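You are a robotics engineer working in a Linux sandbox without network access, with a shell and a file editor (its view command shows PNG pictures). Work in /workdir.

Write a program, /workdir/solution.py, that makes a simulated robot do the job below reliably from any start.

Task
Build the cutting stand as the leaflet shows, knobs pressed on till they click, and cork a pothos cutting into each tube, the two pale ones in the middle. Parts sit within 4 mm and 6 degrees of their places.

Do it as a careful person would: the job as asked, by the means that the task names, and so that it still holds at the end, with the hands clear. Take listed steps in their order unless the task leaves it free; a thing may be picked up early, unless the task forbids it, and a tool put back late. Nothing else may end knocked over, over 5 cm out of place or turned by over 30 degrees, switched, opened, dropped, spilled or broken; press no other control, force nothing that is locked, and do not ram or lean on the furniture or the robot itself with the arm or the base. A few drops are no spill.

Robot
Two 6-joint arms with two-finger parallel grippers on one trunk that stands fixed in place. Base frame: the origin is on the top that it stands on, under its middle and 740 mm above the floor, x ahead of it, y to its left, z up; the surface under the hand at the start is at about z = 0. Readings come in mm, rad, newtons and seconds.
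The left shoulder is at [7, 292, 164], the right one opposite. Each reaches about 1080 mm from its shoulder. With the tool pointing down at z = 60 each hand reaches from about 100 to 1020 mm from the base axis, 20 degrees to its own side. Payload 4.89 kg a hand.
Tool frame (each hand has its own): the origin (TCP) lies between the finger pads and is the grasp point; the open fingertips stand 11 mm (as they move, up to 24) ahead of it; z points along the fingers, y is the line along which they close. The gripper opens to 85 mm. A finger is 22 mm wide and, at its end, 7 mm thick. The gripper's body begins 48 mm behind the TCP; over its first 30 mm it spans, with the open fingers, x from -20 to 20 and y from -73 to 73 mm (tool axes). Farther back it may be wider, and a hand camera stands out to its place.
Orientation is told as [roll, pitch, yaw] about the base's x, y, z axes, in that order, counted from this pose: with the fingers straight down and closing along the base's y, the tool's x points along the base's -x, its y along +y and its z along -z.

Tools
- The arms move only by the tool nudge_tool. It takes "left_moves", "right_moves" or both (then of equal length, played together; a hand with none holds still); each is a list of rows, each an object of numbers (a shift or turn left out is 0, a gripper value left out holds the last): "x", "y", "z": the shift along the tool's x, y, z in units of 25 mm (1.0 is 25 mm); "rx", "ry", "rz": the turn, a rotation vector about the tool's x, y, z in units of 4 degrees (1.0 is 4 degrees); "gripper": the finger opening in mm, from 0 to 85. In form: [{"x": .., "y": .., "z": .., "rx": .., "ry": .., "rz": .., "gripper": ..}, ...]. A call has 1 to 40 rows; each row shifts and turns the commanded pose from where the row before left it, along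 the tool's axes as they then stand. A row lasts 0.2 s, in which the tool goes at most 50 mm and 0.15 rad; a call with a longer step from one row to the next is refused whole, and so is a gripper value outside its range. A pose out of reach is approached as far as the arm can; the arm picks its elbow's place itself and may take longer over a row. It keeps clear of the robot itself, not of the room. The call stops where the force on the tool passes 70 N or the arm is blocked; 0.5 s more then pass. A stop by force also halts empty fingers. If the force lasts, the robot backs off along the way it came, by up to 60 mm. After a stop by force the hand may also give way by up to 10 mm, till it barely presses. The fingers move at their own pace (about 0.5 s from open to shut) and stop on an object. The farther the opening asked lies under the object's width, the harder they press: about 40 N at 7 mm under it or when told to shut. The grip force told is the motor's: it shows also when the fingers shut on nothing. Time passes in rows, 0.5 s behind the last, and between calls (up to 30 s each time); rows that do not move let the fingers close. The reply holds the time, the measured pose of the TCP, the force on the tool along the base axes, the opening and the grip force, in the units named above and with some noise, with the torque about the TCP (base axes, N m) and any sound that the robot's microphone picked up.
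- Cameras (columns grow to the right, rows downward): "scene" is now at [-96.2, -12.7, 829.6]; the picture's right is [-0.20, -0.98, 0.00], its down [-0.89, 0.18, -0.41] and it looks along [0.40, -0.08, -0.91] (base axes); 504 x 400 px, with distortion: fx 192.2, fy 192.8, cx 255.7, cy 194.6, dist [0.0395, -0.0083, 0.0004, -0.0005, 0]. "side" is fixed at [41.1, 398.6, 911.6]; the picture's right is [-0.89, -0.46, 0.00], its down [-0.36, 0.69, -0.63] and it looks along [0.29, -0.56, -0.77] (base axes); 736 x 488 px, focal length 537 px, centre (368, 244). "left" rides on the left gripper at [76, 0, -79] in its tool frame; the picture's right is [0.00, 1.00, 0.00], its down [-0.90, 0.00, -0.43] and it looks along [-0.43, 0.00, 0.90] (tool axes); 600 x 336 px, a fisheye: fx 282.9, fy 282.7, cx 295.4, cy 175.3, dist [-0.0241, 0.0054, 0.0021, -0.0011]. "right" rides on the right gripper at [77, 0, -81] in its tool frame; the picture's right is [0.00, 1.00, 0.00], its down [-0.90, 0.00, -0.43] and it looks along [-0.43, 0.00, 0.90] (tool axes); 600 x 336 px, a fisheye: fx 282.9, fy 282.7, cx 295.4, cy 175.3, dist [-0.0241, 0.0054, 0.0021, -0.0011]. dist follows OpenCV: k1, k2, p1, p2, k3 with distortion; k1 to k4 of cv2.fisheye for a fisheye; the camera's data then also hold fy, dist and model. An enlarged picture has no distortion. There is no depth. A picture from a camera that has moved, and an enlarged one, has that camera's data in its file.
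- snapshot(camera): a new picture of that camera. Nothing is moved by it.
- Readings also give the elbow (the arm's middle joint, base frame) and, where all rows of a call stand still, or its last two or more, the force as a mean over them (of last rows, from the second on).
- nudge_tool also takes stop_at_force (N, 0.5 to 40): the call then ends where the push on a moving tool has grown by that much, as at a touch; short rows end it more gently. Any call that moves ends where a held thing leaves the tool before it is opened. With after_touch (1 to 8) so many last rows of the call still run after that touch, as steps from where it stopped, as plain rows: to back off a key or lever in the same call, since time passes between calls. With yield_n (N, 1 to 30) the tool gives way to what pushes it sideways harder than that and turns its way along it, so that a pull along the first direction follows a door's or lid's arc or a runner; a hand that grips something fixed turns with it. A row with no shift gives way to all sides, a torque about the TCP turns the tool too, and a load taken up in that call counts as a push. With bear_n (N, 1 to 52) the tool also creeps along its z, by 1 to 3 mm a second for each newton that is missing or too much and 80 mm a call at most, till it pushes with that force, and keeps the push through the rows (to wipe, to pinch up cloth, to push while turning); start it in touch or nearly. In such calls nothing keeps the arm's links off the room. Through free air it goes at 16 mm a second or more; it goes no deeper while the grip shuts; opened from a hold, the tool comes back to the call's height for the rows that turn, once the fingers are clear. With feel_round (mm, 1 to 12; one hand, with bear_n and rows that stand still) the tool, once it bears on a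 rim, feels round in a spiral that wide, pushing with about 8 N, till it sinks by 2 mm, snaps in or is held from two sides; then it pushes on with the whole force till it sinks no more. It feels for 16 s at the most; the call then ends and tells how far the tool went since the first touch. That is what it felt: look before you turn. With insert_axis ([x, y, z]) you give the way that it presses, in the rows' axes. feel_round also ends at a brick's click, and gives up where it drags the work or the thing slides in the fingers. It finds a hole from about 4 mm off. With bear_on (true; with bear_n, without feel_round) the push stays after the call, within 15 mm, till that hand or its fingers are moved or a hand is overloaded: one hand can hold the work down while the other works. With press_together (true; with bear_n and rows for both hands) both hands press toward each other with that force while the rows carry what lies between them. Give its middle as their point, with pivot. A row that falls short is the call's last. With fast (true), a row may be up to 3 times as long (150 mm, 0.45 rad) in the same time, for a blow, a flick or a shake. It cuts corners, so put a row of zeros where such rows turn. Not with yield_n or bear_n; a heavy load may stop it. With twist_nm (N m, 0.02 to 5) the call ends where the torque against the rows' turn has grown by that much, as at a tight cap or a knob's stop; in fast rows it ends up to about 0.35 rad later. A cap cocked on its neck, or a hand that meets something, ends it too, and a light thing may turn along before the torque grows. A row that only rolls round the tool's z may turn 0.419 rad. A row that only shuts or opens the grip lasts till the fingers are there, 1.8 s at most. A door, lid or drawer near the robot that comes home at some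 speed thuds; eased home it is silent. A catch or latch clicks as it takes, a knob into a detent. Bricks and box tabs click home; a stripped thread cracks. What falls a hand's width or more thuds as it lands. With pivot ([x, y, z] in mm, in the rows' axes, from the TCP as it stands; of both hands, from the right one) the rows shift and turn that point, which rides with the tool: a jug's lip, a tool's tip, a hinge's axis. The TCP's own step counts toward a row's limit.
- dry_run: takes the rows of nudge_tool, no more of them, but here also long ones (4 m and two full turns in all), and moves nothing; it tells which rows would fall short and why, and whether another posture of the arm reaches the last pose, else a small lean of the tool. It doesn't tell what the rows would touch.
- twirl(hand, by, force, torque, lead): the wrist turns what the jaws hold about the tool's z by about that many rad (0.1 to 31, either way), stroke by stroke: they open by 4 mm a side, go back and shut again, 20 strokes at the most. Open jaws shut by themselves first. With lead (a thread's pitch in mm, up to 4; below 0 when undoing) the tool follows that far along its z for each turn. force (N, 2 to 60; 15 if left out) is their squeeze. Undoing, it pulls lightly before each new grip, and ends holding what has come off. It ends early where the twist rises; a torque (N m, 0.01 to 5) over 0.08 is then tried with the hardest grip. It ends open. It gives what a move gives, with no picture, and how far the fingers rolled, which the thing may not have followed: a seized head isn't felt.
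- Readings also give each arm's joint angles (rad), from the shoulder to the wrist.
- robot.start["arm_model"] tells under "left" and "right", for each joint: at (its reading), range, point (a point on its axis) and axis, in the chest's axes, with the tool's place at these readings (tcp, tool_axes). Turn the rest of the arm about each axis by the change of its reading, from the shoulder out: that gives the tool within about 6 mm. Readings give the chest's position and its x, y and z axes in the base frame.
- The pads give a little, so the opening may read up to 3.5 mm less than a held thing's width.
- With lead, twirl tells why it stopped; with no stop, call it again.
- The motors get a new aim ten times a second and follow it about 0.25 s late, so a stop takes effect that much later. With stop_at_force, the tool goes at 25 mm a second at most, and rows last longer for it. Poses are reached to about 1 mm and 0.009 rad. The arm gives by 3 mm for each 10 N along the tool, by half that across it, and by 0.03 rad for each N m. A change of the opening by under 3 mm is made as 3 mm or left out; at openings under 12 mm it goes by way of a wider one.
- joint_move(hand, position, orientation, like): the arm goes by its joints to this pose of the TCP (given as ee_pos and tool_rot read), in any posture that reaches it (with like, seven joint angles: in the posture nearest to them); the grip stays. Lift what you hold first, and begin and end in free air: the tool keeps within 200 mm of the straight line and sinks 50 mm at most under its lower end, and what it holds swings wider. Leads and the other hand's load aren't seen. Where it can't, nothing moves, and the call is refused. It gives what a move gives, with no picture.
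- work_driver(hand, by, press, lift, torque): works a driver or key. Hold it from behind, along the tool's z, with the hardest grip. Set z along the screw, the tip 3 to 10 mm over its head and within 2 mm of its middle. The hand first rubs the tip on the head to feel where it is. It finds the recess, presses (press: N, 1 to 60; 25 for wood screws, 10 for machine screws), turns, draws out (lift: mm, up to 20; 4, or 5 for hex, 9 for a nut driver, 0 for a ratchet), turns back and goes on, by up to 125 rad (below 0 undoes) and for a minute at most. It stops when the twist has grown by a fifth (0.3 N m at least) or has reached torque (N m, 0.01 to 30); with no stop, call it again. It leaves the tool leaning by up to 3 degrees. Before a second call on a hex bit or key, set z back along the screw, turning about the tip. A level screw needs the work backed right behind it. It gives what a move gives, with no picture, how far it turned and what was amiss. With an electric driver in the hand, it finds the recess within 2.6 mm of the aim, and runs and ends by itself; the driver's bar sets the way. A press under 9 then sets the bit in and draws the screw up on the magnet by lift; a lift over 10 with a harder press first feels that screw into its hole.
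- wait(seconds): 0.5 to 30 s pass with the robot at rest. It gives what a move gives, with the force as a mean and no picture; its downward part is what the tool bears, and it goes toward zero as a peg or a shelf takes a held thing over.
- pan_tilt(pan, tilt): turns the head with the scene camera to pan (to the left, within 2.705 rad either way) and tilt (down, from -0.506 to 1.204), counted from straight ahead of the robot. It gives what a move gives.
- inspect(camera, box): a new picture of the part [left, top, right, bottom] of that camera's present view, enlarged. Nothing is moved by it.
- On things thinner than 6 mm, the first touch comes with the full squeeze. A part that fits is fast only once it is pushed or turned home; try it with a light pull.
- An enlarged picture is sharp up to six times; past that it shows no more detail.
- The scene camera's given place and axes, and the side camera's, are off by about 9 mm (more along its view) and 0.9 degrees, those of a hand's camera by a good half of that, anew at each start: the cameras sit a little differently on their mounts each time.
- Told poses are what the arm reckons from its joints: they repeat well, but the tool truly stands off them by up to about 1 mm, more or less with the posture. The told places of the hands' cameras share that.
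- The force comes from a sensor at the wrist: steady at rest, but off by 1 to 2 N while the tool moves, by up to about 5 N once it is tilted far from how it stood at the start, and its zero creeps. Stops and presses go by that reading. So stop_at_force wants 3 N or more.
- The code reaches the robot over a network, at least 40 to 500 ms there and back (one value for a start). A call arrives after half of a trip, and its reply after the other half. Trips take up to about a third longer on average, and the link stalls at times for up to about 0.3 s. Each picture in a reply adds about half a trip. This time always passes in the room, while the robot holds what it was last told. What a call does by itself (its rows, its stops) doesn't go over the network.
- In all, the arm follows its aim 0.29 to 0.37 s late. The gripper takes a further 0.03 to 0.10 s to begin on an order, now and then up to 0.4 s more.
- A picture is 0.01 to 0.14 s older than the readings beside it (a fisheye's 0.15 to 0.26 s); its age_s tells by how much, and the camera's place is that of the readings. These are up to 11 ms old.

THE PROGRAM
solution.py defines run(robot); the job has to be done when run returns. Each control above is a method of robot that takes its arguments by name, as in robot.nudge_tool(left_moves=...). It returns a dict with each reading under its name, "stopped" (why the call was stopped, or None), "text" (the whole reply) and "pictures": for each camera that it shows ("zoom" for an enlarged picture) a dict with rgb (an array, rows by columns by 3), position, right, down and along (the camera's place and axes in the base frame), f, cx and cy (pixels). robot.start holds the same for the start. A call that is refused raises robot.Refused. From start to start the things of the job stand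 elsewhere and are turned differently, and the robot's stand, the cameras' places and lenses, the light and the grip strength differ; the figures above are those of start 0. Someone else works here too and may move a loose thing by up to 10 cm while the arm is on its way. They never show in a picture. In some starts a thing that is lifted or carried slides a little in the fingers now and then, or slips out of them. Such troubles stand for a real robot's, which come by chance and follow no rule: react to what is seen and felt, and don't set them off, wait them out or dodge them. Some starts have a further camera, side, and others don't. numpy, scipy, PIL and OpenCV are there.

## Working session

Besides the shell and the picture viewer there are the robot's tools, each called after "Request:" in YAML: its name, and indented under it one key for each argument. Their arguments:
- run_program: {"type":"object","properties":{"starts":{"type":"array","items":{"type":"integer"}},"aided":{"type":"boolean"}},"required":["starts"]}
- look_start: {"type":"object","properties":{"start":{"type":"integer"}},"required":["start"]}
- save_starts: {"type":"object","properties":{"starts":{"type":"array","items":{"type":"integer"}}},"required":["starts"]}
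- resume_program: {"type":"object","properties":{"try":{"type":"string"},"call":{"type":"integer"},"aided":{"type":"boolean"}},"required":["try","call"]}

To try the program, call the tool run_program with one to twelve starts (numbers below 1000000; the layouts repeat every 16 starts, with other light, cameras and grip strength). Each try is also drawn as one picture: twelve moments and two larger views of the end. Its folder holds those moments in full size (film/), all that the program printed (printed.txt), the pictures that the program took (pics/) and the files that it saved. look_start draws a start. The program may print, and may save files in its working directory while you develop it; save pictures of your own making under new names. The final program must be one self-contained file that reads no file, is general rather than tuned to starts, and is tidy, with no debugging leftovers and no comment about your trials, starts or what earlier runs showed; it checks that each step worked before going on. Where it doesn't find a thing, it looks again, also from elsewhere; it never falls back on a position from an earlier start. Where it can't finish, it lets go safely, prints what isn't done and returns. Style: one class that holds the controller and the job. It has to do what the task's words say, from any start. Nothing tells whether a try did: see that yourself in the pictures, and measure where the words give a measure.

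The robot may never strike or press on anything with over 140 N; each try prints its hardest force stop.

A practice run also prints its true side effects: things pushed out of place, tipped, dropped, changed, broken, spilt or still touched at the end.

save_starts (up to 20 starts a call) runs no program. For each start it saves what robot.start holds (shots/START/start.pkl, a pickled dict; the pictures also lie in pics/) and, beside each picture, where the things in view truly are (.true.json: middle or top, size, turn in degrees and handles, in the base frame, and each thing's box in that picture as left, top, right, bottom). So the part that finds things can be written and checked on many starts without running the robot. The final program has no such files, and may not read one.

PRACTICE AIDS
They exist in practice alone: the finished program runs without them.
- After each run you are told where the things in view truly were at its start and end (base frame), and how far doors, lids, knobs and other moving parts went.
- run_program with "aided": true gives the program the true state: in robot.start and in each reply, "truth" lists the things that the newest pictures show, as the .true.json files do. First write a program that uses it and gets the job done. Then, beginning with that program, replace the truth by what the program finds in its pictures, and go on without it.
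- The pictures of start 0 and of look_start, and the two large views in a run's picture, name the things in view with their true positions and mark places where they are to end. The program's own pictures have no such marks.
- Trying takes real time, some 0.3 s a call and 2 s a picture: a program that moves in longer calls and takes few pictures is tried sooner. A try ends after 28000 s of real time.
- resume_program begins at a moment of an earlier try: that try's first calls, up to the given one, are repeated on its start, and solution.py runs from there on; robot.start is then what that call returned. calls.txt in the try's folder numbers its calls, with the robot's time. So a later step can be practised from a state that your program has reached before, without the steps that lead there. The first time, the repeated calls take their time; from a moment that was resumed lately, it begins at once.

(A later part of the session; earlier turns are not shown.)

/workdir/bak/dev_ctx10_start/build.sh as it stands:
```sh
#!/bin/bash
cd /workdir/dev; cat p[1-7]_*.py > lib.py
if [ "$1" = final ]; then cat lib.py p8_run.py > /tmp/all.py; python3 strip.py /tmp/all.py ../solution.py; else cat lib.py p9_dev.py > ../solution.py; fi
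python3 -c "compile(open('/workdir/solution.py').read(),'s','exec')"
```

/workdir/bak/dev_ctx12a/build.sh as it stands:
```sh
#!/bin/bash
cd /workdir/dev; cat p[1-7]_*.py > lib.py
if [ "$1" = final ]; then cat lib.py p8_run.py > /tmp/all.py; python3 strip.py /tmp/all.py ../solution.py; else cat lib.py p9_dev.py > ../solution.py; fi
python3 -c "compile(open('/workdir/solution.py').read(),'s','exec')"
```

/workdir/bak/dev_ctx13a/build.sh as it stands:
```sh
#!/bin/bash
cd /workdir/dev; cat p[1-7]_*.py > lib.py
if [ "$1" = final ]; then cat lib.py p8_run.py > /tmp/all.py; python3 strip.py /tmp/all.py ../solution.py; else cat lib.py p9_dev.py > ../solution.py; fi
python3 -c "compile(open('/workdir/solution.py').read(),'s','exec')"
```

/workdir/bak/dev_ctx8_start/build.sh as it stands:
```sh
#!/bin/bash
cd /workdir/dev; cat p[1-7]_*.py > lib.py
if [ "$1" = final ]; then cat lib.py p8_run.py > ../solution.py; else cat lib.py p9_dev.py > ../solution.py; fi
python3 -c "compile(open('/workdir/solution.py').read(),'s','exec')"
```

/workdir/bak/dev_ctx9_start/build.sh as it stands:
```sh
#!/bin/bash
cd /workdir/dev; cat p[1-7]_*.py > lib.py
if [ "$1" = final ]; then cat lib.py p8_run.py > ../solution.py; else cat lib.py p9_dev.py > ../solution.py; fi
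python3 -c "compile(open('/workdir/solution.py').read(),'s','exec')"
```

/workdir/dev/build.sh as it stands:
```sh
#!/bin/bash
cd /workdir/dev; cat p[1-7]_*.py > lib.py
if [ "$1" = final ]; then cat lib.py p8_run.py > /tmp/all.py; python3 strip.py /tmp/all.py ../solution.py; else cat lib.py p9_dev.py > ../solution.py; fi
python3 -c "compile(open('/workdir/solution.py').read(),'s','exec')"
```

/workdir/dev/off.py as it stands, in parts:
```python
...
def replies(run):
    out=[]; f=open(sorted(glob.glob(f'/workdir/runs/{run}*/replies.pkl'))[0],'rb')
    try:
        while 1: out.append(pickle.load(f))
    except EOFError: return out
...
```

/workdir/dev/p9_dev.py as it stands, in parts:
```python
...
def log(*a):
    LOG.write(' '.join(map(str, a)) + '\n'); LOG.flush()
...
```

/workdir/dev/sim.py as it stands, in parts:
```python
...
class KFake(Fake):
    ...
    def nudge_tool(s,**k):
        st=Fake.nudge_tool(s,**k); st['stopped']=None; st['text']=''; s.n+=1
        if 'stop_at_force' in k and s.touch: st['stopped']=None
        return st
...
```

```bash
cd /workdir && cat > /tmp/fz2.py <<'EOF'
import pickle, glob, numpy as np, sys
for r in sorted(glob.glob('runs/%s_*'%sys.argv[1])):
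    f=open(r+'/replies.pkl','rb')
    L=[]
    while True:
        try:
            n,name,k,rep=pickle.load(f); rep=dict(rep); rep.pop('pictures',None); L.append((n,name,k,rep))
        except Exception: break
    print(r)
    for i,(n,name,k,rep) in enumerate(L):
        if name!='nudge_tool': continue
        h='left' if 'left_moves' in k else 'right'
        rows=k[h+'_moves']
        g=rows[0].get('gripper',0)
        if len(rows)==1 and 23.5<g<25.2:
            print('  ',n,h[0],g,'L' if rep['stopped'] else ' ','dt %.2f'%(rep['time_s']-L[i-1][3]['time_s']),' '.join('%.1f/%.1f'%(x[3][h+'_grip_width'],x[3][h+'_finger_force']) for x in L[i-1:i+6] if x[1]=='nudge_tool'))
EOF
python /tmp/fz2.py 063
```

```text
runs/063_start72
   86 l 25.0 L dt 1.70 28.4/0.1 25.2/0.6 25.2/1.3 25.2/1.0 25.2/1.5 25.2/0.8 25.2/0.8
   109 l 25.0   dt 1.70 28.1/0.1 25.6/1.3 25.6/0.8 25.6/0.9 25.6/1.1 25.6/0.9 25.6/0.6
   218 r 25.0   dt 1.80 28.1/0.0 25.6/0.9 25.6/1.3 25.6/1.3 25.6/1.2 25.2/0.9 25.2/0.3
   445 l 25.0   dt 1.70 28.1/0.2 25.6/1.1 25.6/1.2 25.6/1.3 25.6/0.7 25.2/0.9 25.2/0.6
   477 r 25.0   dt 1.70 28.1/0.1 25.6/0.5 25.6/1.2 25.6/1.2 25.2/0.9 25.2/0.7 25.2/0.3
   521 r 25.0 L dt 1.80 28.4/0.1 25.9/0.8 25.9/0.9 25.9/0.6 25.9/0.6 25.9/0.5 25.9/0.7
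   552 r 25.0 L dt 2.10 28.4/0.1 25.2/0.1 25.2/0.5 25.2/0.0 25.2/0.1 29.9/0.0 27.4/0.1
   558 r 24.3   dt 1.10 27.4/0.1 24.5/1.2 24.5/0.8 24.5/0.2 24.5/0.5 30.2/0.1 27.4/0.1
   564 r 23.7   dt 1.10 27.4/0.1 24.1/1.5 23.8/0.8 23.8/1.3 23.8/0.7 23.8/0.4 23.8/1.6
   595 r 25.0 L dt 1.70 28.4/0.1 25.2/0.8 25.2/0.6 25.2/1.1 25.2/0.9 25.2/0.9 25.2/0.9
runs/063_start73
   313 l 25.0   dt 1.40 27.2/0.0 24.8/0.9 24.8/0.4 24.8/0.9 24.8/1.0 24.8/0.6 24.8/0.6
   352 l 25.0   dt 1.50 28.5/0.1 24.0/2.2 24.5/1.8 24.5/1.5 24.5/1.8 24.5/2.4 24.5/1.6
   384 r 25.0   dt 1.40 28.0/0.0 25.2/1.2 25.2/0.3 25.2/1.1 25.2/0.7 25.2/0.7 25.2/0.6
   419 r 25.0   dt 1.50 28.0/0.0 24.0/1.4 24.0/2.4 24.0/2.2 24.0/2.3 24.0/1.8 24.0/1.6
runs/063_start74
   71 r 25.0   dt 1.10 28.0/0.0 25.5/0.7 25.5/0.9 25.5/1.1 25.5/1.3 25.5/0.9 25.5/0.3
   95 l 25.0 L dt 2.00 28.5/0.1 25.5/0.5 25.5/0.4 25.5/0.5 25.5/0.4 30.5/0.0 27.5/0.1
   101 l 24.3 L dt 2.10 27.5/0.1 24.8/1.2 24.8/0.6 24.8/1.2 24.8/1.5 24.8/1.2 24.8/0.8
   333 l 25.0   dt 2.00 28.5/0.0 24.8/1.0 25.2/1.0 25.2/1.0 25.2/1.0 25.2/1.0 25.2/0.9
   365 r 25.0   dt 1.90 28.0/0.0 25.2/0.6 25.2/0.9 25.2/0.1 25.2/0.6 30.5/0.1 27.2/0.1
   371 r 24.3   dt 1.30 27.2/0.1 24.8/1.7 24.8/0.9 24.8/1.2 24.8/1.1 24.8/0.9 24.8/1.0
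   404 r 25.0   dt 1.90 27.5/0.0 24.8/1.1 24.8/0.5 24.8/0.8 24.8/1.1 24.8/0.6 24.8/0.5
   439 r 25.0   dt 1.80 28.0/0.1 25.5/1.4 25.5/1.1 25.5/1.1 25.5/0.6 25.5/0.7 25.5/1.3
   462 r 25.0 L dt 2.50 28.5/0.0 25.5/0.5 25.5/0.6 25.5/0.8 25.5/0.8 25.5/0.8 25.5/0.9
   496 r 25.0   dt 1.90 28.0/0.0 25.5/0.9 25.5/1.0 25.5/0.8 25.5/0.5 25.5/0.7 25.5/0.6
runs/063_start82
   65 r 25.0   dt 1.60 28.1/0.0 25.5/0.6 25.5/0.3 25.5/1.1 25.5/1.2 25.5/0.3 25.5/0.4
   283 r 25.0 L dt 1.70 28.5/0.1 25.5/0.0 25.5/0.2 25.5/0.1 25.5/0.3 30.4/0.1 27.7/0.0
   289 r 24.3   dt 0.90 27.7/0.0 24.7/11.5 24.7/1.4 24.7/1.4 24.7/1.2 24.7/1.5 24.7/1.3
   321 r 25.0 L dt 1.70 28.5/0.1 25.1/0.0 25.5/0.6 25.5/0.4 25.5/0.9 30.4/0.2 27.4/0.0
   327 r 24.3   dt 1.50 27.4/0.0 24.7/0.6 24.7/1.2 24.7/0.9 24.7/1.0 24.7/0.8 24.7/0.8
   364 r 25.0 L dt 1.70 28.5/0.0 25.5/0.4 25.8/0.8 25.8/0.5 25.8/0.6 30.8/0.1 27.7/0.2
   370 r 24.3 L dt 1.50 27.7/0.2 25.8/9.0 25.1/2.3 25.1/2.4 25.1/2.0 25.1/2.1 25.1/1.8
   393 r 25.0   dt 1.00 28.5/0.1 22.0/23.3 25.1/0.3 25.1/0.4 25.1/0.3 30.4/0.0 27.4/0.0
   399 r 24.3   dt 1.60 27.4/0.0 24.7/1.0 24.7/0.9 24.7/1.1 24.7/1.0 24.7/1.2 24.7/0.6
   430 r 25.0   dt 0.90 28.5/0.0 23.6/27.8 25.5/0.1 25.5/0.7 25.5/0.8 30.4/0.0 27.7/0.0
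   436 r 24.3 L dt 1.80 27.7/0.0 25.1/0.8 25.1/1.2 25.1/1.2 25.1/0.8 25.1/0.8 25.1/0.6
runs/063_start83
   64 l 25.0 L dt 1.60 28.4/0.0 25.6/1.7 25.2/1.2 25.2/0.7 25.2/0.4 25.2/1.1 25.2/0.7
   310 l 25.0   dt 1.70 28.1/0.1 25.6/1.0 25.6/0.4 25.6/0.5 25.6/0.9 30.4/0.0 27.2/0.1
   316 l 24.3   dt 1.10 27.2/0.1 25.2/2.0 24.8/1.2 24.8/1.0 24.8/1.7 24.8/1.0 24.8/1.3
   348 r 25.0   dt 1.70 28.1/0.2 25.2/0.1 25.2/1.2 25.2/1.0 25.2/1.0 25.2/0.6 25.2/1.3
   379 r 25.0   dt 1.70 28.1/0.0 25.6/1.5 25.6/0.9 25.6/0.9 25.6/1.2 25.6/1.4 25.6/1.5
   415 l 25.0 L dt 1.90 28.4/0.1 25.2/0.4 25.2/1.3 25.2/1.2 25.2/1.3 25.2/1.3 25.2/1.4
runs/063_start92
   265 r 25.0   dt 1.60 27.9/0.1 25.2/1.3 25.2/0.6 25.2/1.0 25.2/0.7 25.2/0.5 25.2/0.3
   297 r 25.0   dt 1.00 27.9/0.0 25.5/1.3 25.5/1.1 25.5/1.4 25.5/0.6 25.2/1.1 25.2/1.0
   341 r 25.0 L dt 2.00 28.6/0.0 25.5/0.4 25.5/0.1 25.5/1.1 25.5/0.4 30.3/0.0 27.5/0.1
   347 r 24.3   dt 1.00 27.5/0.1 25.2/1.5 25.2/1.2 24.8/1.0 24.8/1.1 24.8/1.2 24.8/1.3
   390 r 25.0   dt 1.70 28.6/0.0 25.5/0.8 25.5/0.1 25.5/0.3 25.5/0.5 30.3/0.0 27.2/0.0
   396 r 24.3   dt 1.80 27.2/0.0 24.8/0.4 24.8/0.9 24.8/0.4 24.8/0.9 24.8/0.6 25.2/2.1
   435 r 25.0 L dt 1.60 28.6/0.2 25.5/2.2 25.2/1.4 25.2/1.1 25.2/0.6 24.8/0.3 25.2/0.4
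   479 r 25.0   dt 1.60 27.9/0.0 25.2/0.9 25.2/0.6 25.2/1.2 25.2/0.5 25.2/1.1 25.2/1.2
```

```bash
cd /workdir && cat > /tmp/fz3.py <<'EOF'
import pickle, glob, numpy as np, sys
out=[]
for r in sorted(glob.glob('runs/0[3-6]*')):
    try: f=open(r+'/replies.pkl','rb')
    except: continue
    L=[]
    while True:
        try:
            n,name,k,rep=pickle.load(f); rep=dict(rep); rep.pop('pictures',None); L.append((n,name,k,rep))
        except Exception: break
    last={}
    for i,(n,name,k,rep) in enumerate(L):
        if name!='nudge_tool': continue
        h='left' if 'left_moves' in k else 'right'
        rows=k[h+'_moves']
        gs=[x['gripper'] for x in rows if 'gripper' in x]
        if not gs: continue
        g=gs[-1]
        if i and h+'_grip_width' in L[i-1][3]:
            pw=L[i-1][3][h+'_grip_width']; pf=L[i-1][3][h+'_finger_force']
            nx=[(x[3][h+'_grip_width'],x[3][h+'_finger_force']) for x in L[i:i+4] if x[1]=='nudge_tool']
            out.append(dict(run=r[5:],n=n,h=h,rows=len(rows),ng=len(gs),g=g,pg=last.get(h,85),pw=pw,pf=pf,L=bool(rep['stopped'] and 'left the tool' in rep['stopped']),dt=rep['time_s']-L[i-1][3]['time_s'],nx=nx))
        last[h]=g
pickle.dump(out,open('/tmp/clos.pkl','wb')); print(len(out))
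EOF
time python /tmp/fz3.py; cat > /tmp/fz4.py <<'EOF'
import pickle, numpy as np, collections
O=pickle.load(open('/tmp/clos.pkl','rb'))
C=[o for o in O if 23<o['g']<26.2 and o['ng']==1 and o['pw']>o['g']+1 and o['nx'][-1][1]<6 and o['pg']<45]
print(len(C))
tab=collections.defaultdict(lambda:[0,0])
for o in C:
    bad=o['L'] or o['nx'][0][1]>4
    key=(round(o['g'],1),round(o['pg']-o['g'],1),round((o['pw']-o['pg'])/0.2)*0.2)
    tab[key][0]+=bad; tab[key][1]+=1
for k in sorted(tab):
    print('cmd %.1f step %.1f prev err %+.1f'%k, tab[k])
EOF
python /tmp/fz4.py
```

```text
7282
488
cmd 23.5 step 3.3 prev err -0.6 [3, 8]
cmd 23.5 step 3.3 prev err -0.4 [4, 12]
cmd 23.5 step 3.3 prev err -0.2 [1, 17]
cmd 23.5 step 3.3 prev err +0.0 [30, 55]
cmd 23.5 step 3.3 prev err +0.2 [1, 3]
cmd 23.5 step 3.3 prev err +0.4 [21, 156]
cmd 23.5 step 3.3 prev err +0.6 [1, 9]
cmd 23.5 step 3.3 prev err +0.8 [0, 1]
cmd 23.7 step 3.1 prev err -0.4 [0, 3]
cmd 23.7 step 3.1 prev err +0.0 [0, 3]
cmd 23.7 step 3.1 prev err +0.6 [0, 1]
cmd 24.1 step 3.1 prev err -0.4 [0, 2]
cmd 24.1 step 3.1 prev err +0.0 [0, 2]
cmd 24.1 step 3.1 prev err +0.4 [0, 3]
cmd 24.3 step 3.1 prev err -0.8 [0, 1]
cmd 24.3 step 3.1 prev err -0.6 [0, 5]
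cmd 24.3 step 3.1 prev err -0.2 [6, 63]
cmd 24.3 step 3.1 prev err +0.0 [0, 15]
cmd 24.3 step 3.1 prev err +0.2 [2, 31]
cmd 24.3 step 3.1 prev err +0.4 [4, 19]
cmd 24.3 step 3.1 prev err +0.6 [0, 2]
cmd 24.3 step 3.1 prev err +0.8 [1, 5]
cmd 24.5 step 3.0 prev err -0.4 [0, 2]
cmd 24.5 step 3.0 prev err +0.2 [0, 3]
cmd 24.5 step 3.0 prev err +0.4 [0, 2]
cmd 24.5 step 4.5 prev err -0.2 [0, 3]
cmd 24.5 step 4.5 prev err +0.4 [0, 3]
cmd 24.5 step 4.5 prev err +0.6 [0, 1]
cmd 25.0 step 3.0 prev err -0.4 [0, 1]
cmd 25.0 step 3.0 prev err -0.2 [1, 4]
cmd 25.0 step 3.0 prev err +0.4 [1, 2]
cmd 25.0 step 3.1 prev err -1.0 [0, 1]
cmd 25.0 step 3.1 prev err -0.6 [0, 1]
cmd 25.0 step 3.1 prev err -0.2 [0, 9]
cmd 25.0 step 3.1 prev err +0.0 [0, 8]
cmd 25.0 step 3.1 prev err +0.2 [6, 6]
cmd 25.0 step 3.1 prev err +0.4 [9, 12]
cmd 25.5 step 3.0 prev err -0.6 [0, 1]
cmd 25.5 step 3.0 prev err -0.2 [0, 2]
cmd 25.5 step 3.0 prev err +0.4 [0, 4]
cmd 26.0 step 3.0 prev err -0.2 [0, 2]
cmd 26.0 step 3.0 prev err +0.4 [0, 3]
cmd 26.0 step 3.0 prev err +0.6 [0, 2]
real	0m10.504s
user	0m4.607s
sys	0m2.695s
```

```bash
cd /workdir && cat > /tmp/fz5.py <<'EOF'
import pickle, numpy as np, collections,sys
O=pickle.load(open('/tmp/clos.pkl','rb'))
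for run in sys.argv[1:]:
    print(run)
    line=[]
    for o in O:
        if o['run']==run and o['rows']==1 and 23<o['g']<35:
            line.append('%.1f>%.1f%s(%.1f)%s'%(o['g'],o['nx'][0][0],'' if o['nx'][0][1]<0.3 else '/%.1f'%o['nx'][0][1],o['dt'],'L'*o['L']))
            if o['g']<26.2: print('  ',o['n'],o['h'][0],' '.join(line)); line=[]
EOF
python /tmp/fz5.py 063_start82 063_start73 063_start72; ls -d runs/05* runs/06[0-2]*
```

```text
063_start82
   65 r 34.3>33.8(1.1) 31.2>31.2(1.6) 28.1>28.1(0.9) 25.0>25.5/0.6(1.6)
   283 r 28.0>36.1/35.8(1.8) 28.0>36.1/36.3(1.7) 34.3>34.6(1.1) 31.2>31.2(1.5) 28.1>28.5(1.6) 25.0>25.5(1.7)L
   289 r 30.5>30.4(0.9) 27.4>27.7(1.6) 24.3>24.7/11.5(0.9)
   321 r 34.3>34.6(1.1) 31.2>31.2(1.6) 28.1>28.5(0.9) 25.0>25.1(1.7)L
   327 r 30.5>30.4(1.1) 27.4>27.4(1.6) 24.3>24.7/0.6(1.5)
   364 r 34.3>34.6(1.2) 31.2>31.2(1.0) 28.1>28.5(1.5) 25.0>25.5/0.4(1.7)L
   370 r 30.5>30.8(1.2) 27.4>27.7(1.6) 24.3>25.8/9.0(1.5)L
   393 r 34.3>34.6(1.1) 31.2>31.2(1.0) 28.1>28.5(1.5) 25.0>22.0/23.3(1.0)
   399 r 30.5>30.4(1.1) 27.4>27.4(1.5) 24.3>24.7/1.0(1.6)
   430 r 34.3>34.6(1.2) 31.2>31.2(0.9) 28.1>28.5(1.6) 25.0>23.6/27.8(0.9)
   436 r 30.5>30.4(1.2) 27.4>27.7(0.9) 24.3>25.1/0.8(1.8)L
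063_start73
   313 l 28.0>36.0/42.7(1.9) 28.0>36.0/42.9(1.9) 28.0>36.0/43.4(1.9) 34.3>33.2(0.9) 31.2>30.5(1.4) 28.1>27.2(1.5) 25.0>24.8/0.9(1.4)
   352 l 34.3>34.5(1.1) 31.2>31.2(0.9) 28.1>28.5(0.8) 25.0>24.0/2.2(1.5)
   384 r 34.3>34.8(1.1) 31.2>30.8(1.4) 28.1>28.0(1.5) 25.0>25.2/1.2(1.4)
   419 r 34.3>34.0(1.1) 31.2>31.2(1.5) 28.1>28.0(1.4) 25.0>24.0/1.4(1.5)
063_start72
   86 l 34.3>34.6(1.3) 31.2>31.3(1.7) 28.1>28.4(1.7) 25.0>25.2/0.6(1.7)L
   109 l 34.3>33.8(1.3) 31.2>31.0(1.7) 28.1>28.1(1.1) 25.0>25.6/1.3(1.7)
   218 r 34.3>36.0(1.1) 31.2>31.0(1.2) 28.1>28.1(1.1) 25.0>25.6/0.9(1.8)
   445 l 28.0>36.0/32.1(1.9) 32.0>32.0(1.2) 28.0>36.0/32.2(2.0) 34.3>34.9(1.3) 31.2>31.0(1.0) 28.1>28.1(1.8) 25.0>25.6/1.1(1.7)
   477 r 34.3>33.8(1.3) 31.2>31.0(1.7) 28.1>28.1(1.7) 25.0>25.6/0.5(1.7)
   521 r 34.3>34.6(1.3) 31.2>31.3(1.8) 28.1>28.4(1.1) 25.0>25.9/0.8(1.8)L
   552 r 34.3>34.6(1.3) 31.2>31.3(1.7) 28.1>28.4(1.1) 25.0>25.2(2.1)L
   558 r 30.5>29.9(1.3) 27.4>27.4(1.7) 24.3>24.5/1.2(1.1)
   564 r 29.9>30.2(1.3) 26.8>27.4(1.0) 23.7>24.1/1.5(1.1)
   595 r 34.3>34.6(1.2) 31.2>31.3(1.7) 28.1>28.4(1.1) 25.0>25.2/0.8(1.7)L
runs/050_start79
runs/051_start79
runs/052_start79
runs/053_start79
runs/054_start79
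runs/055_start79
runs/056_start79
runs/057_start67
runs/057_start69
runs/057_start70
runs/057_start77
runs/057_start78
runs/057_start79
runs/058_start64
runs/058_start69
runs/058_start71
runs/058_start72
runs/058_start73
runs/058_start81
runs/059_start73
runs/060_start73
runs/061_start73
runs/062_start73
```

```bash
cd /workdir && cat > /tmp/fz4.py <<'EOF'
import pickle, numpy as np, collections
O=pickle.load(open('/tmp/clos.pkl','rb'))
C=[o for o in O if 23<o['g']<26.2 and o['ng']==1 and o['pw']>o['g']+1 and o['nx'][-1][1]<6 and o['pg']<45]
for name,sel in (('real',lambda r:not(50<=r<=56 or 59<=r<=62)),('exp',lambda r:50<=r<=56 or 59<=r<=62)):
  tab=collections.defaultdict(lambda:[0,0])
  for o in C:
    r=int(o['run'][:3])
    if not sel(r): continue
    bad=o['L'] or o['nx'][0][1]>4
    key=(r if name=='exp' else 0,round(o['g'],1),round(o['pw']-o['g'],1))
    tab[key][0]+=bad; tab[key][1]+=1
  print(name); last=None
  for k in sorted(tab):
    if k[:2]!=last: print('\n run %d cmd %.1f:'%k[:2],end=''); last=k[:2]
    print('  %.1f:%d/%d'%(k[2],*tab[k]),end='')
  print()
# free air overshoot
F=[o for o in O if o['rows']==1 and o['nx'][0][1]<0.35 and o['pw']>o['g']+2 and o['g']>26.5]
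e=np.array([o['nx'][0][0]-o['g'] for o in F]); print(len(F),np.percentile(e,[0,1,5,25,50,75,95,99,100]).round(1))
EOF
python /tmp/fz4.py
```

```text
real

 run 0 cmd 23.5:  2.7:3/8  2.9:1/7  3.0:2/3  3.2:1/17  3.3:10/24  3.4:20/28  3.5:1/3  3.6:2/5  3.7:10/68  3.8:9/81  3.9:0/7  4.0:1/2  4.1:0/1
 run 0 cmd 23.7:  3.1:0/3  3.7:0/1
 run 0 cmd 24.3:  2.3:0/1  2.4:0/1  2.8:0/8  2.9:4/33  3.0:0/7  3.1:0/8  3.2:1/2  3.3:1/3  3.4:4/5  3.7:0/2  3.8:1/5
 run 0 cmd 25.0:  2.2:0/1  2.5:0/1  2.9:0/3  3.0:0/6  3.1:0/8  3.4:6/6  3.5:7/9  3.6:2/3
exp

 run 54 cmd 23.5:  2.9:1/2  3.3:0/3  3.7:0/2
 run 54 cmd 24.1:  2.7:0/2  3.1:0/2  3.5:0/3
 run 54 cmd 24.5:  2.7:0/2  3.1:0/3  3.4:0/2  4.4:0/3  4.8:0/3  5.1:0/1
 run 54 cmd 25.0:  2.6:0/1  2.9:1/4  3.3:1/2
 run 54 cmd 25.5:  2.4:0/1  2.8:0/2  3.4:0/4
 run 54 cmd 26.0:  2.9:0/2  3.3:0/3  3.6:0/2
 run 55 cmd 24.3:  2.5:0/4  2.9:0/18  3.3:0/26  3.6:0/12
 run 56 cmd 23.7:  2.7:0/3
 run 56 cmd 24.3:  2.9:2/4  3.6:0/2
1351 [-1.1 -0.6 -0.4 -0.1  0.2  0.4  0.5  0.6  0.8]
```

```bash
cd /workdir && cat > dev/script.py <<'EOF'
rng=np.random.default_rng(1)
R=robot
def go(rows):
    r=R.nudge_tool(left_moves=rows); return r
s=1
t=R.start['time_s']
try:
    r=R.dry_run(left_moves=[{'x':0.01}]); log('dry keys',list(r.keys()), r.get('time_s'))
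except Exception as e: log('dry',e)
for i in range(110):
    top=float(rng.uniform(27.5,29))
    go([{'gripper':top+6.2}]); go([{'gripper':top+3.1}]); go([{'gripper':top}]); r=go([{},{}]); w0=r['left_grip_width']; t=r['time_s']
    gap=float(rng.choice([2.6,3.0,3.2,3.4,3.6,3.9,4.4,5.0])); g=round(w0-gap,2); s=-s
    r=go([{'gripper':g,'x':0.04*s}]); seq=[(r['time_s']-t,r['left_grip_width'])]
    for k in range(2):
        r=go([{}]); seq.append((r['time_s']-t,r['left_grip_width']))
    log('top %.2f w0 %.1f gap %.1f g %.2f'%(top,w0,gap,g),' '.join('%.1f:%+.1f'%(a,b-g) for a,b in seq))
EOF
dev/build.sh; echo ok
```

```text
ok
```

Request:
run_program:
  starts: [82]
  aided: true

```text
start 82: the program ran to its end; ended at 912 s after 771 calls; force stops 0; side effects: none; picture: runs/064_start82/film.png
truly, at the start (base frame, mm): stand plinth middle [362.0, -53.0, 14.0], turned -87.0 degrees; wooden upright middle [458.0, 42.0, 9.0], turned 97.0 degrees; wooden upright middle [484.0, -117.0, 9.0], turned -83.0 degrees; tube rail middle [206.0, -24.0, 8.0], turned -93.0 degrees; glass tube middle [361.0, 229.0, 79.0], turned 87.0 degrees; glass tube middle [417.0, 226.0, 79.0], turned 87.0 degrees; glass tube middle [473.0, 224.0, 79.0], turned 87.0 degrees; glass tube middle [529.0, 221.0, 79.0], turned 87.0 degrees; dark pothos cutting middle [196.0, -24.0, 30.0], turned -139.0 degrees; pale pothos cutting middle [149.0, -172.0, 19.0], turned 46.0 degrees; pale pothos cutting middle [547.0, -376.0, 11.0], turned 169.0 degrees; dark pothos cutting middle [505.0, -414.0, 26.0], turned 103.0 degrees; brass knob middle [254.0, 196.0, 12.0], turned 152.0 degrees; brass knob middle [109.0, 197.0, 12.0], turned 109.0 degrees; cutting stand leaflet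 middle [629.0, -53.0, 133.0], turned -88.0 degrees; tube holder middle [445.0, 225.0, 21.0], turned -93.0 degrees
truly, at the end (base frame, mm): stand plinth middle [362.0, -53.0, 14.0], turned -87.0 degrees; wooden upright middle [458.0, 42.0, 9.0], turned 97.0 degrees; wooden upright middle [484.0, -117.0, 9.0], turned -83.0 degrees; tube rail middle [206.0, -24.0, 8.0], turned -93.0 degrees; glass tube middle [361.0, 229.0, 79.0], turned 87.0 degrees; glass tube middle [417.0, 226.0, 79.0], turned 87.0 degrees; glass tube middle [473.0, 224.0, 79.0], turned 87.0 degrees; glass tube middle [529.0, 221.0, 79.0], turned 87.0 degrees; dark pothos cutting middle [196.0, -24.0, 30.0], turned -139.0 degrees; pale pothos cutting middle [149.0, -172.0, 19.0], turned 46.0 degrees; pale pothos cutting middle [547.0, -376.0, 11.0], turned 169.0 degrees; dark pothos cutting middle [505.0, -414.0, 26.0], turned 103.0 degrees; brass knob middle [254.0, 196.0, 12.0], turned 152.0 degrees; brass knob middle [109.0, 197.0, 12.0], turned 109.0 degrees; cutting stand leaflet middle [629.0, -53.0, 133.0], turned -88.0 degrees; tube holder middle [445.0, 225.0, 21.0], turned -93.0 degrees
```

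```bash
cd /workdir; head -1 runs/064_start82/log.txt; grep '^top' runs/064_start82/log.txt | sort -k6,6n -k4,4n | awk '{print $2,$4,$6,$8,$9,$10,$11}' | column -c 200
```

```text
dry keys ['stopped', 'text', 'every row is in reach', 'truth', 'pictures'] Nonebash: column: command not found
```

```bash
cd /workdir && grep '^top' runs/064_start82/log.txt | sort -k6,6n -k4,4n | awk '{print $2,$4,$6,$8,$9,$10,$11}' | paste - - 
```

```text
27.66 28.1 2.6 25.50 0.9:-0.4 1.9:-0.4 2.9:-0.4	28.60 28.1 2.6 25.50 0.9:-0.4 1.9:-0.4 2.8:-0.4
28.44 28.9 2.6 26.30 1.5:-0.8 2.4:-0.8 3.4:-0.8	28.47 28.9 2.6 26.30 1.5:-0.5 2.4:-0.5 3.4:-0.5
28.74 28.9 2.6 26.30 1.6:-0.5 2.5:-0.5 3.5:-0.5	28.78 28.9 2.6 26.30 0.9:-0.8 1.9:-0.8 2.9:-0.8
28.94 28.9 2.6 26.30 1.6:-0.8 2.5:-0.8 3.5:-0.8	28.99 29.3 2.6 26.70 1.5:-0.9 2.4:-0.9 3.4:-0.9
27.70 28.1 3.0 25.10 1.6:+0.0 2.5:+0.0 3.5:+0.0	27.75 28.1 3.0 25.10 1.5:-0.4 2.5:-0.4 3.4:-0.4
27.89 28.1 3.0 25.10 1.0:+0.0 1.9:+0.0 2.9:+0.0	27.93 28.1 3.0 25.10 1.6:+0.0 2.6:+0.0 3.6:+0.0
28.06 28.1 3.0 25.10 1.6:+0.0 2.5:+0.0 3.5:+0.0	28.09 28.1 3.0 25.10 1.6:-0.4 2.5:-0.4 3.5:-0.4
28.22 28.1 3.0 25.10 1.6:-0.4 2.5:-0.4 3.5:-0.4	28.92 28.5 3.0 25.50 1.0:+0.0 1.9:+0.0 2.9:+0.0
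28.10 28.9 3.0 25.90 0.9:-0.4 1.9:-0.4 2.8:-0.4	28.70 28.9 3.0 25.90 0.9:-0.4 1.9:-0.4 2.8:-0.4
28.95 28.9 3.0 25.90 1.6:-0.4 2.5:-0.4 3.5:-0.4	27.66 28.1 3.2 24.90 1.5:-0.2 2.5:-0.2 3.4:-0.2
28.05 28.1 3.2 24.90 1.5:+0.2 2.5:+0.2 3.4:+0.2	28.13 28.1 3.2 24.90 1.6:-0.2 2.5:-0.2 3.5:-0.2
28.26 28.1 3.2 24.90 1.6:+0.2 2.5:+0.2 3.5:+0.2	28.37 28.1 3.2 24.90 0.9:+0.2 1.9:+0.2 2.8:+0.2
28.53 28.1 3.2 24.90 1.6:+0.2 2.5:+0.2 3.5:+0.2	28.13 28.5 3.2 25.30 1.5:+0.2 2.5:+0.2 3.4:+0.2
28.74 28.5 3.2 25.30 0.9:+0.2 1.9:+0.2 2.9:+0.2	28.27 28.9 3.2 25.70 1.6:-0.2 2.5:-0.2 3.5:-0.2
28.63 28.9 3.2 25.70 1.6:-0.2 2.5:-0.2 3.5:-0.2	28.67 28.9 3.2 25.70 1.6:-0.2 2.5:-0.2 3.5:-0.2
28.75 28.9 3.2 25.70 1.6:+0.1 2.5:+0.1 3.5:+0.1	28.76 28.9 3.2 25.70 1.6:-0.2 2.5:-0.2 3.5:-0.2
28.80 28.9 3.2 25.70 1.6:+0.1 2.5:+0.1 3.5:+0.1	28.64 29.3 3.2 26.10 1.6:-0.3 2.5:-0.3 3.5:-0.3
27.59 27.7 3.4 24.30 1.6:+0.4 2.5:+0.4 3.5:+0.4	27.79 27.7 3.4 24.30 1.5:+0.4 2.4:+0.4 3.4:+0.4
27.92 27.7 3.4 24.30 1.5:+0.4 2.5:+0.4 3.4:+0.4	27.99 27.7 3.4 24.30 0.9:+0.4 1.9:+0.4 2.8:+0.4
27.54 28.1 3.4 24.70 1.6:+0.0 2.5:+0.0 3.5:+0.0	27.94 28.1 3.4 24.70 1.6:+0.4 2.5:+0.4 3.5:+0.4
27.98 28.1 3.4 24.70 1.6:+0.0 2.5:+0.0 3.5:+0.0	28.05 28.1 3.4 24.70 1.5:+0.4 2.5:+0.4 3.5:+0.4
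28.13 28.1 3.4 24.70 1.5:+0.4 2.5:+0.4 3.4:+0.4	28.38 28.1 3.4 24.70 0.9:+0.4 1.9:+0.4 2.9:+0.4
27.85 28.5 3.4 25.10 1.6:+0.0 2.5:+0.0 3.5:+0.0	28.32 28.9 3.4 25.50 1.6:+0.0 2.5:+0.0 3.5:+0.0
28.38 28.9 3.4 25.50 1.6:+0.3 2.5:+0.3 3.5:+0.3	28.58 28.9 3.4 25.50 1.0:+0.3 1.9:+0.3 2.9:+0.3
28.74 28.9 3.4 25.50 1.0:+0.3 1.9:+0.3 2.9:+0.3	28.97 28.9 3.4 25.50 1.0:+0.0 1.9:+0.0 2.9:+0.0
28.95 29.3 3.4 25.90 1.6:-0.1 2.5:-0.1 3.5:-0.1	28.96 29.3 3.4 25.90 1.5:+0.3 2.5:+0.3 3.5:+0.3
27.72 27.7 3.6 24.10 1.0:-0.5 1.9:-0.5 2.9:-0.5	27.81 27.7 3.6 24.10 1.0:+0.6 1.9:+0.6 2.9:+0.6
27.62 28.1 3.6 24.50 1.5:-0.6 2.5:-0.6 3.4:-0.6	27.72 28.1 3.6 24.50 0.9:-0.6 1.9:-0.6 2.9:-0.6
27.79 28.1 3.6 24.50 1.6:+0.2 2.5:+0.2 3.5:+0.2	28.23 28.1 3.6 24.50 1.5:-0.6 2.5:-0.6 3.4:-0.6
28.19 28.9 3.6 25.30 0.9:+0.2 1.9:+0.2 2.9:+0.2	28.59 28.9 3.6 25.30 0.9:-0.6 1.9:-0.6 2.9:-0.6
28.63 28.9 3.6 25.30 1.0:+0.2 1.9:+0.2 2.9:+0.2	28.88 28.9 3.6 25.30 1.6:+0.2 2.5:+0.2 3.5:+0.2
28.76 29.3 3.6 25.70 1.5:-0.6 2.5:-0.6 3.4:-0.6	28.88 29.3 3.6 25.70 1.5:+0.1 2.4:+0.1 3.4:+0.1
27.56 27.7 3.9 23.80 1.6:-0.2 2.5:-0.2 3.5:-0.2	27.92 27.7 3.9 23.80 1.5:-0.2 2.4:-0.2 3.4:-0.2
27.51 28.1 3.9 24.20 1.6:-0.3 2.5:-0.3 3.5:-0.3	27.82 28.1 3.9 24.20 1.6:-0.3 2.5:-0.3 3.5:-0.3
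27.87 28.1 3.9 24.20 1.5:-0.3 2.4:-0.3 3.4:-0.3	27.97 28.1 3.9 24.20 1.0:-0.3 1.9:-0.3 2.9:-0.3
28.07 28.1 3.9 24.20 1.5:-0.3 2.5:-0.3 3.4:-0.3	28.15 28.1 3.9 24.20 1.5:-0.3 2.5:-0.3 3.4:-0.3
28.18 28.1 3.9 24.20 1.0:-0.3 1.9:-0.3 2.9:-0.3	28.28 28.5 3.9 24.60 1.6:-0.3 2.5:-0.3 3.5:-0.3
28.26 28.9 3.9 25.00 1.5:-0.3 2.4:-0.3 3.4:-0.3	28.31 28.9 3.9 25.00 1.5:-0.3 2.4:-0.3 3.4:-0.3
28.54 28.9 3.9 25.00 1.5:-0.3 2.5:-0.3 3.4:-0.3	28.71 28.9 3.9 25.00 1.5:-0.3 2.5:-0.3 3.4:-0.3
28.72 28.9 3.9 25.00 1.5:-0.3 2.4:-0.3 3.4:-0.3	28.78 28.9 3.9 25.00 1.5:-0.3 2.4:-0.3 3.4:-0.3
28.88 28.9 3.9 25.00 1.5:-0.3 2.5:-0.3 3.4:-0.3	28.64 29.3 3.9 25.40 1.0:-0.3 2.0:-0.3 2.9:-0.3
27.54 27.7 4.4 23.30 1.0:+0.3 1.9:+0.3 2.9:+0.3	27.95 27.7 4.4 23.30 1.5:+0.3 2.4:+0.3 3.4:+0.3
27.82 28.1 4.4 23.70 1.5:+0.2 2.5:+0.2 3.4:+0.2	27.92 28.1 4.4 23.70 1.5:+0.2 2.5:+0.2 3.5:+0.2
27.94 28.1 4.4 23.70 1.0:+0.2 1.9:+0.2 2.9:+0.2	28.27 28.5 4.4 24.10 0.9:+0.2 1.9:+0.2 2.9:+0.2
28.44 28.5 4.4 24.10 1.5:+0.2 2.4:+0.2 3.4:+0.2	28.31 28.9 4.4 24.50 1.6:+0.2 2.5:+0.2 3.5:+0.2
28.39 28.9 4.4 24.50 1.5:+0.2 2.5:+0.2 3.4:+0.2	28.52 28.9 4.4 24.50 1.6:+0.2 2.5:+0.2 3.5:+0.2
28.68 28.9 4.4 24.50 0.9:+0.2 1.9:+0.2 2.9:+0.2	28.79 28.9 4.4 24.50 1.5:+0.2 2.4:+0.2 3.4:+0.2
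28.84 28.9 4.4 24.50 0.9:+0.2 1.9:+0.2 2.8:+0.2	28.55 29.3 4.4 24.90 1.6:+0.2 2.5:+0.2 3.5:+0.2
28.59 29.3 4.4 24.90 1.6:+0.2 2.5:+0.2 3.5:+0.2	28.65 29.3 4.4 24.90 1.0:+0.2 1.9:+0.2 2.9:+0.2
28.69 29.3 4.4 24.90 0.9:+0.2 1.9:+0.2 2.9:+0.2	28.77 29.3 4.4 24.90 0.9:+0.2 1.9:+0.2 2.8:+0.2
27.72 27.7 5.0 22.70 1.5:-0.3 2.4:-0.3 3.4:-0.3	27.61 28.1 5.0 23.10 1.5:+0.1 2.5:+0.1 3.4:+0.1
27.91 28.1 5.0 23.10 1.5:-0.3 2.4:-0.3 3.4:-0.3	28.01 28.1 5.0 23.10 1.5:-0.3 2.5:-0.3 3.5:-0.3
28.21 28.1 5.0 23.10 1.0:-0.3 1.9:-0.3 2.9:-0.3	27.78 28.5 5.0 23.50 1.5:-0.3 2.5:-0.3 3.4:-0.3
28.18 28.9 5.0 23.90 0.9:-0.3 1.9:-0.3 2.9:-0.3	28.49 28.9 5.0 23.90 1.5:+0.0 2.4:+0.0 3.4:+0.0
28.95 28.9 5.0 23.90 1.0:+0.0 1.9:+0.0 2.9:+0.0	28.96 29.3 5.0 24.30 1.7:-0.4 2.6:-0.4 3.6:-0.4
```

```bash
cd /workdir && cat > dev/script.py <<'EOF'
rng=np.random.default_rng(1)
R=robot
def go(rows):
    return R.nudge_tool(right_moves=rows)
W='right_grip_width'; F='right_finger_force'
log('start',R.start[W],R.start[F])
for i,(gap,lo,hi) in enumerate([(2.2,27.6,28.2)]*40+[(2.2,27.0,27.6)]*25+[(1.9,27.6,28.2)]*10+[(3.4,27.6,28.2)]*10):
    top=float(rng.uniform(lo,hi))
    go([{'gripper':top+3.2+float(rng.choice([0,1]))}]); r=go([{'gripper':top}]); w0=r[W]; t=r['time_s']
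    g=round(w0-gap,2)
    r=go([{'gripper':g}]); seq=[r]
    for k in range(3): seq.append(go([{},{}]))
    log('gap %.1f w0 %.1f g %.1f'%(gap,w0,g),'L' if any(x['stopped'] for x in seq) else ' ','%.1f'%(r['time_s']-t),' '.join('%.1f/%.1f'%(x[W],x[F]) for x in seq), 'mean %.1f'%np.mean([x[F] for x in seq[1:]]))
EOF
dev/build.sh; echo ok
```

```text
ok
```

Request:
resume_program:
  try: "063_start82"
  call: 64

```text
start 82: the program ran to its end; ended at 800 s after 510 calls; force stops 0; side effects: cs cutting0 broken; cs cutting0 is still touched; picture: runs/065_start82/film.png
truly, at the start (base frame, mm): stand plinth middle [362.0, -53.0, 14.0], turned -87.0 degrees; wooden upright middle [458.0, 42.0, 9.0], turned 97.0 degrees; wooden upright middle [484.0, -117.0, 9.0], turned -83.0 degrees; tube rail middle [206.0, -24.0, 8.0], turned -93.0 degrees; glass tube middle [361.0, 229.0, 79.0], turned 87.0 degrees; glass tube middle [417.0, 226.0, 79.0], turned 87.0 degrees; glass tube middle [473.0, 224.0, 79.0], turned 87.0 degrees; glass tube middle [529.0, 221.0, 79.0], turned 87.0 degrees; dark pothos cutting middle [196.0, -24.0, 30.0], turned -139.0 degrees; pale pothos cutting middle [149.0, -172.0, 19.0], turned 46.0 degrees; pale pothos cutting middle [547.0, -376.0, 11.0], turned 169.0 degrees; dark pothos cutting middle [505.0, -414.0, 26.0], turned 103.0 degrees; brass knob middle [254.0, 196.0, 12.0], turned 152.0 degrees; brass knob middle [109.0, 197.0, 12.0], turned 109.0 degrees; cutting stand leaflet middle [629.0, -53.0, 133.0], turned -88.0 degrees; tube holder middle [445.0, 225.0, 21.0], turned -93.0 degrees
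truly, at the end (base frame, mm): stand plinth middle [362.0, -53.0, 14.0], turned -87.0 degrees; wooden upright middle [458.0, 42.0, 9.0], turned 97.0 degrees; wooden upright middle [484.0, -117.0, 9.0], turned -83.0 degrees; tube rail middle [206.0, -24.0, 8.0], turned -93.0 degrees; glass tube middle [361.0, 229.0, 79.0], turned 87.0 degrees; glass tube middle [417.0, 226.0, 79.0], turned 87.0 degrees; glass tube middle [473.0, 224.0, 79.0], turned 87.0 degrees; glass tube middle [529.0, 221.0, 79.0], turned 87.0 degrees; dark pothos cutting middle [199.0, -30.0, 30.0], turned -140.0 degrees; pale pothos cutting middle [149.0, -172.0, 19.0], turned 46.0 degrees; pale pothos cutting middle [547.0, -376.0, 11.0], turned 169.0 degrees; dark pothos cutting middle [505.0, -414.0, 26.0], turned 103.0 degrees; brass knob middle [254.0, 196.0, 12.0], turned 152.0 degrees; brass knob middle [109.0, 197.0, 12.0], turned 109.0 degrees; cutting holder middle [354.0, -320.0, 51.0], turned -90.0 degrees; tube holder middle [445.0, 225.0, 21.0], turned -93.0 degrees
```

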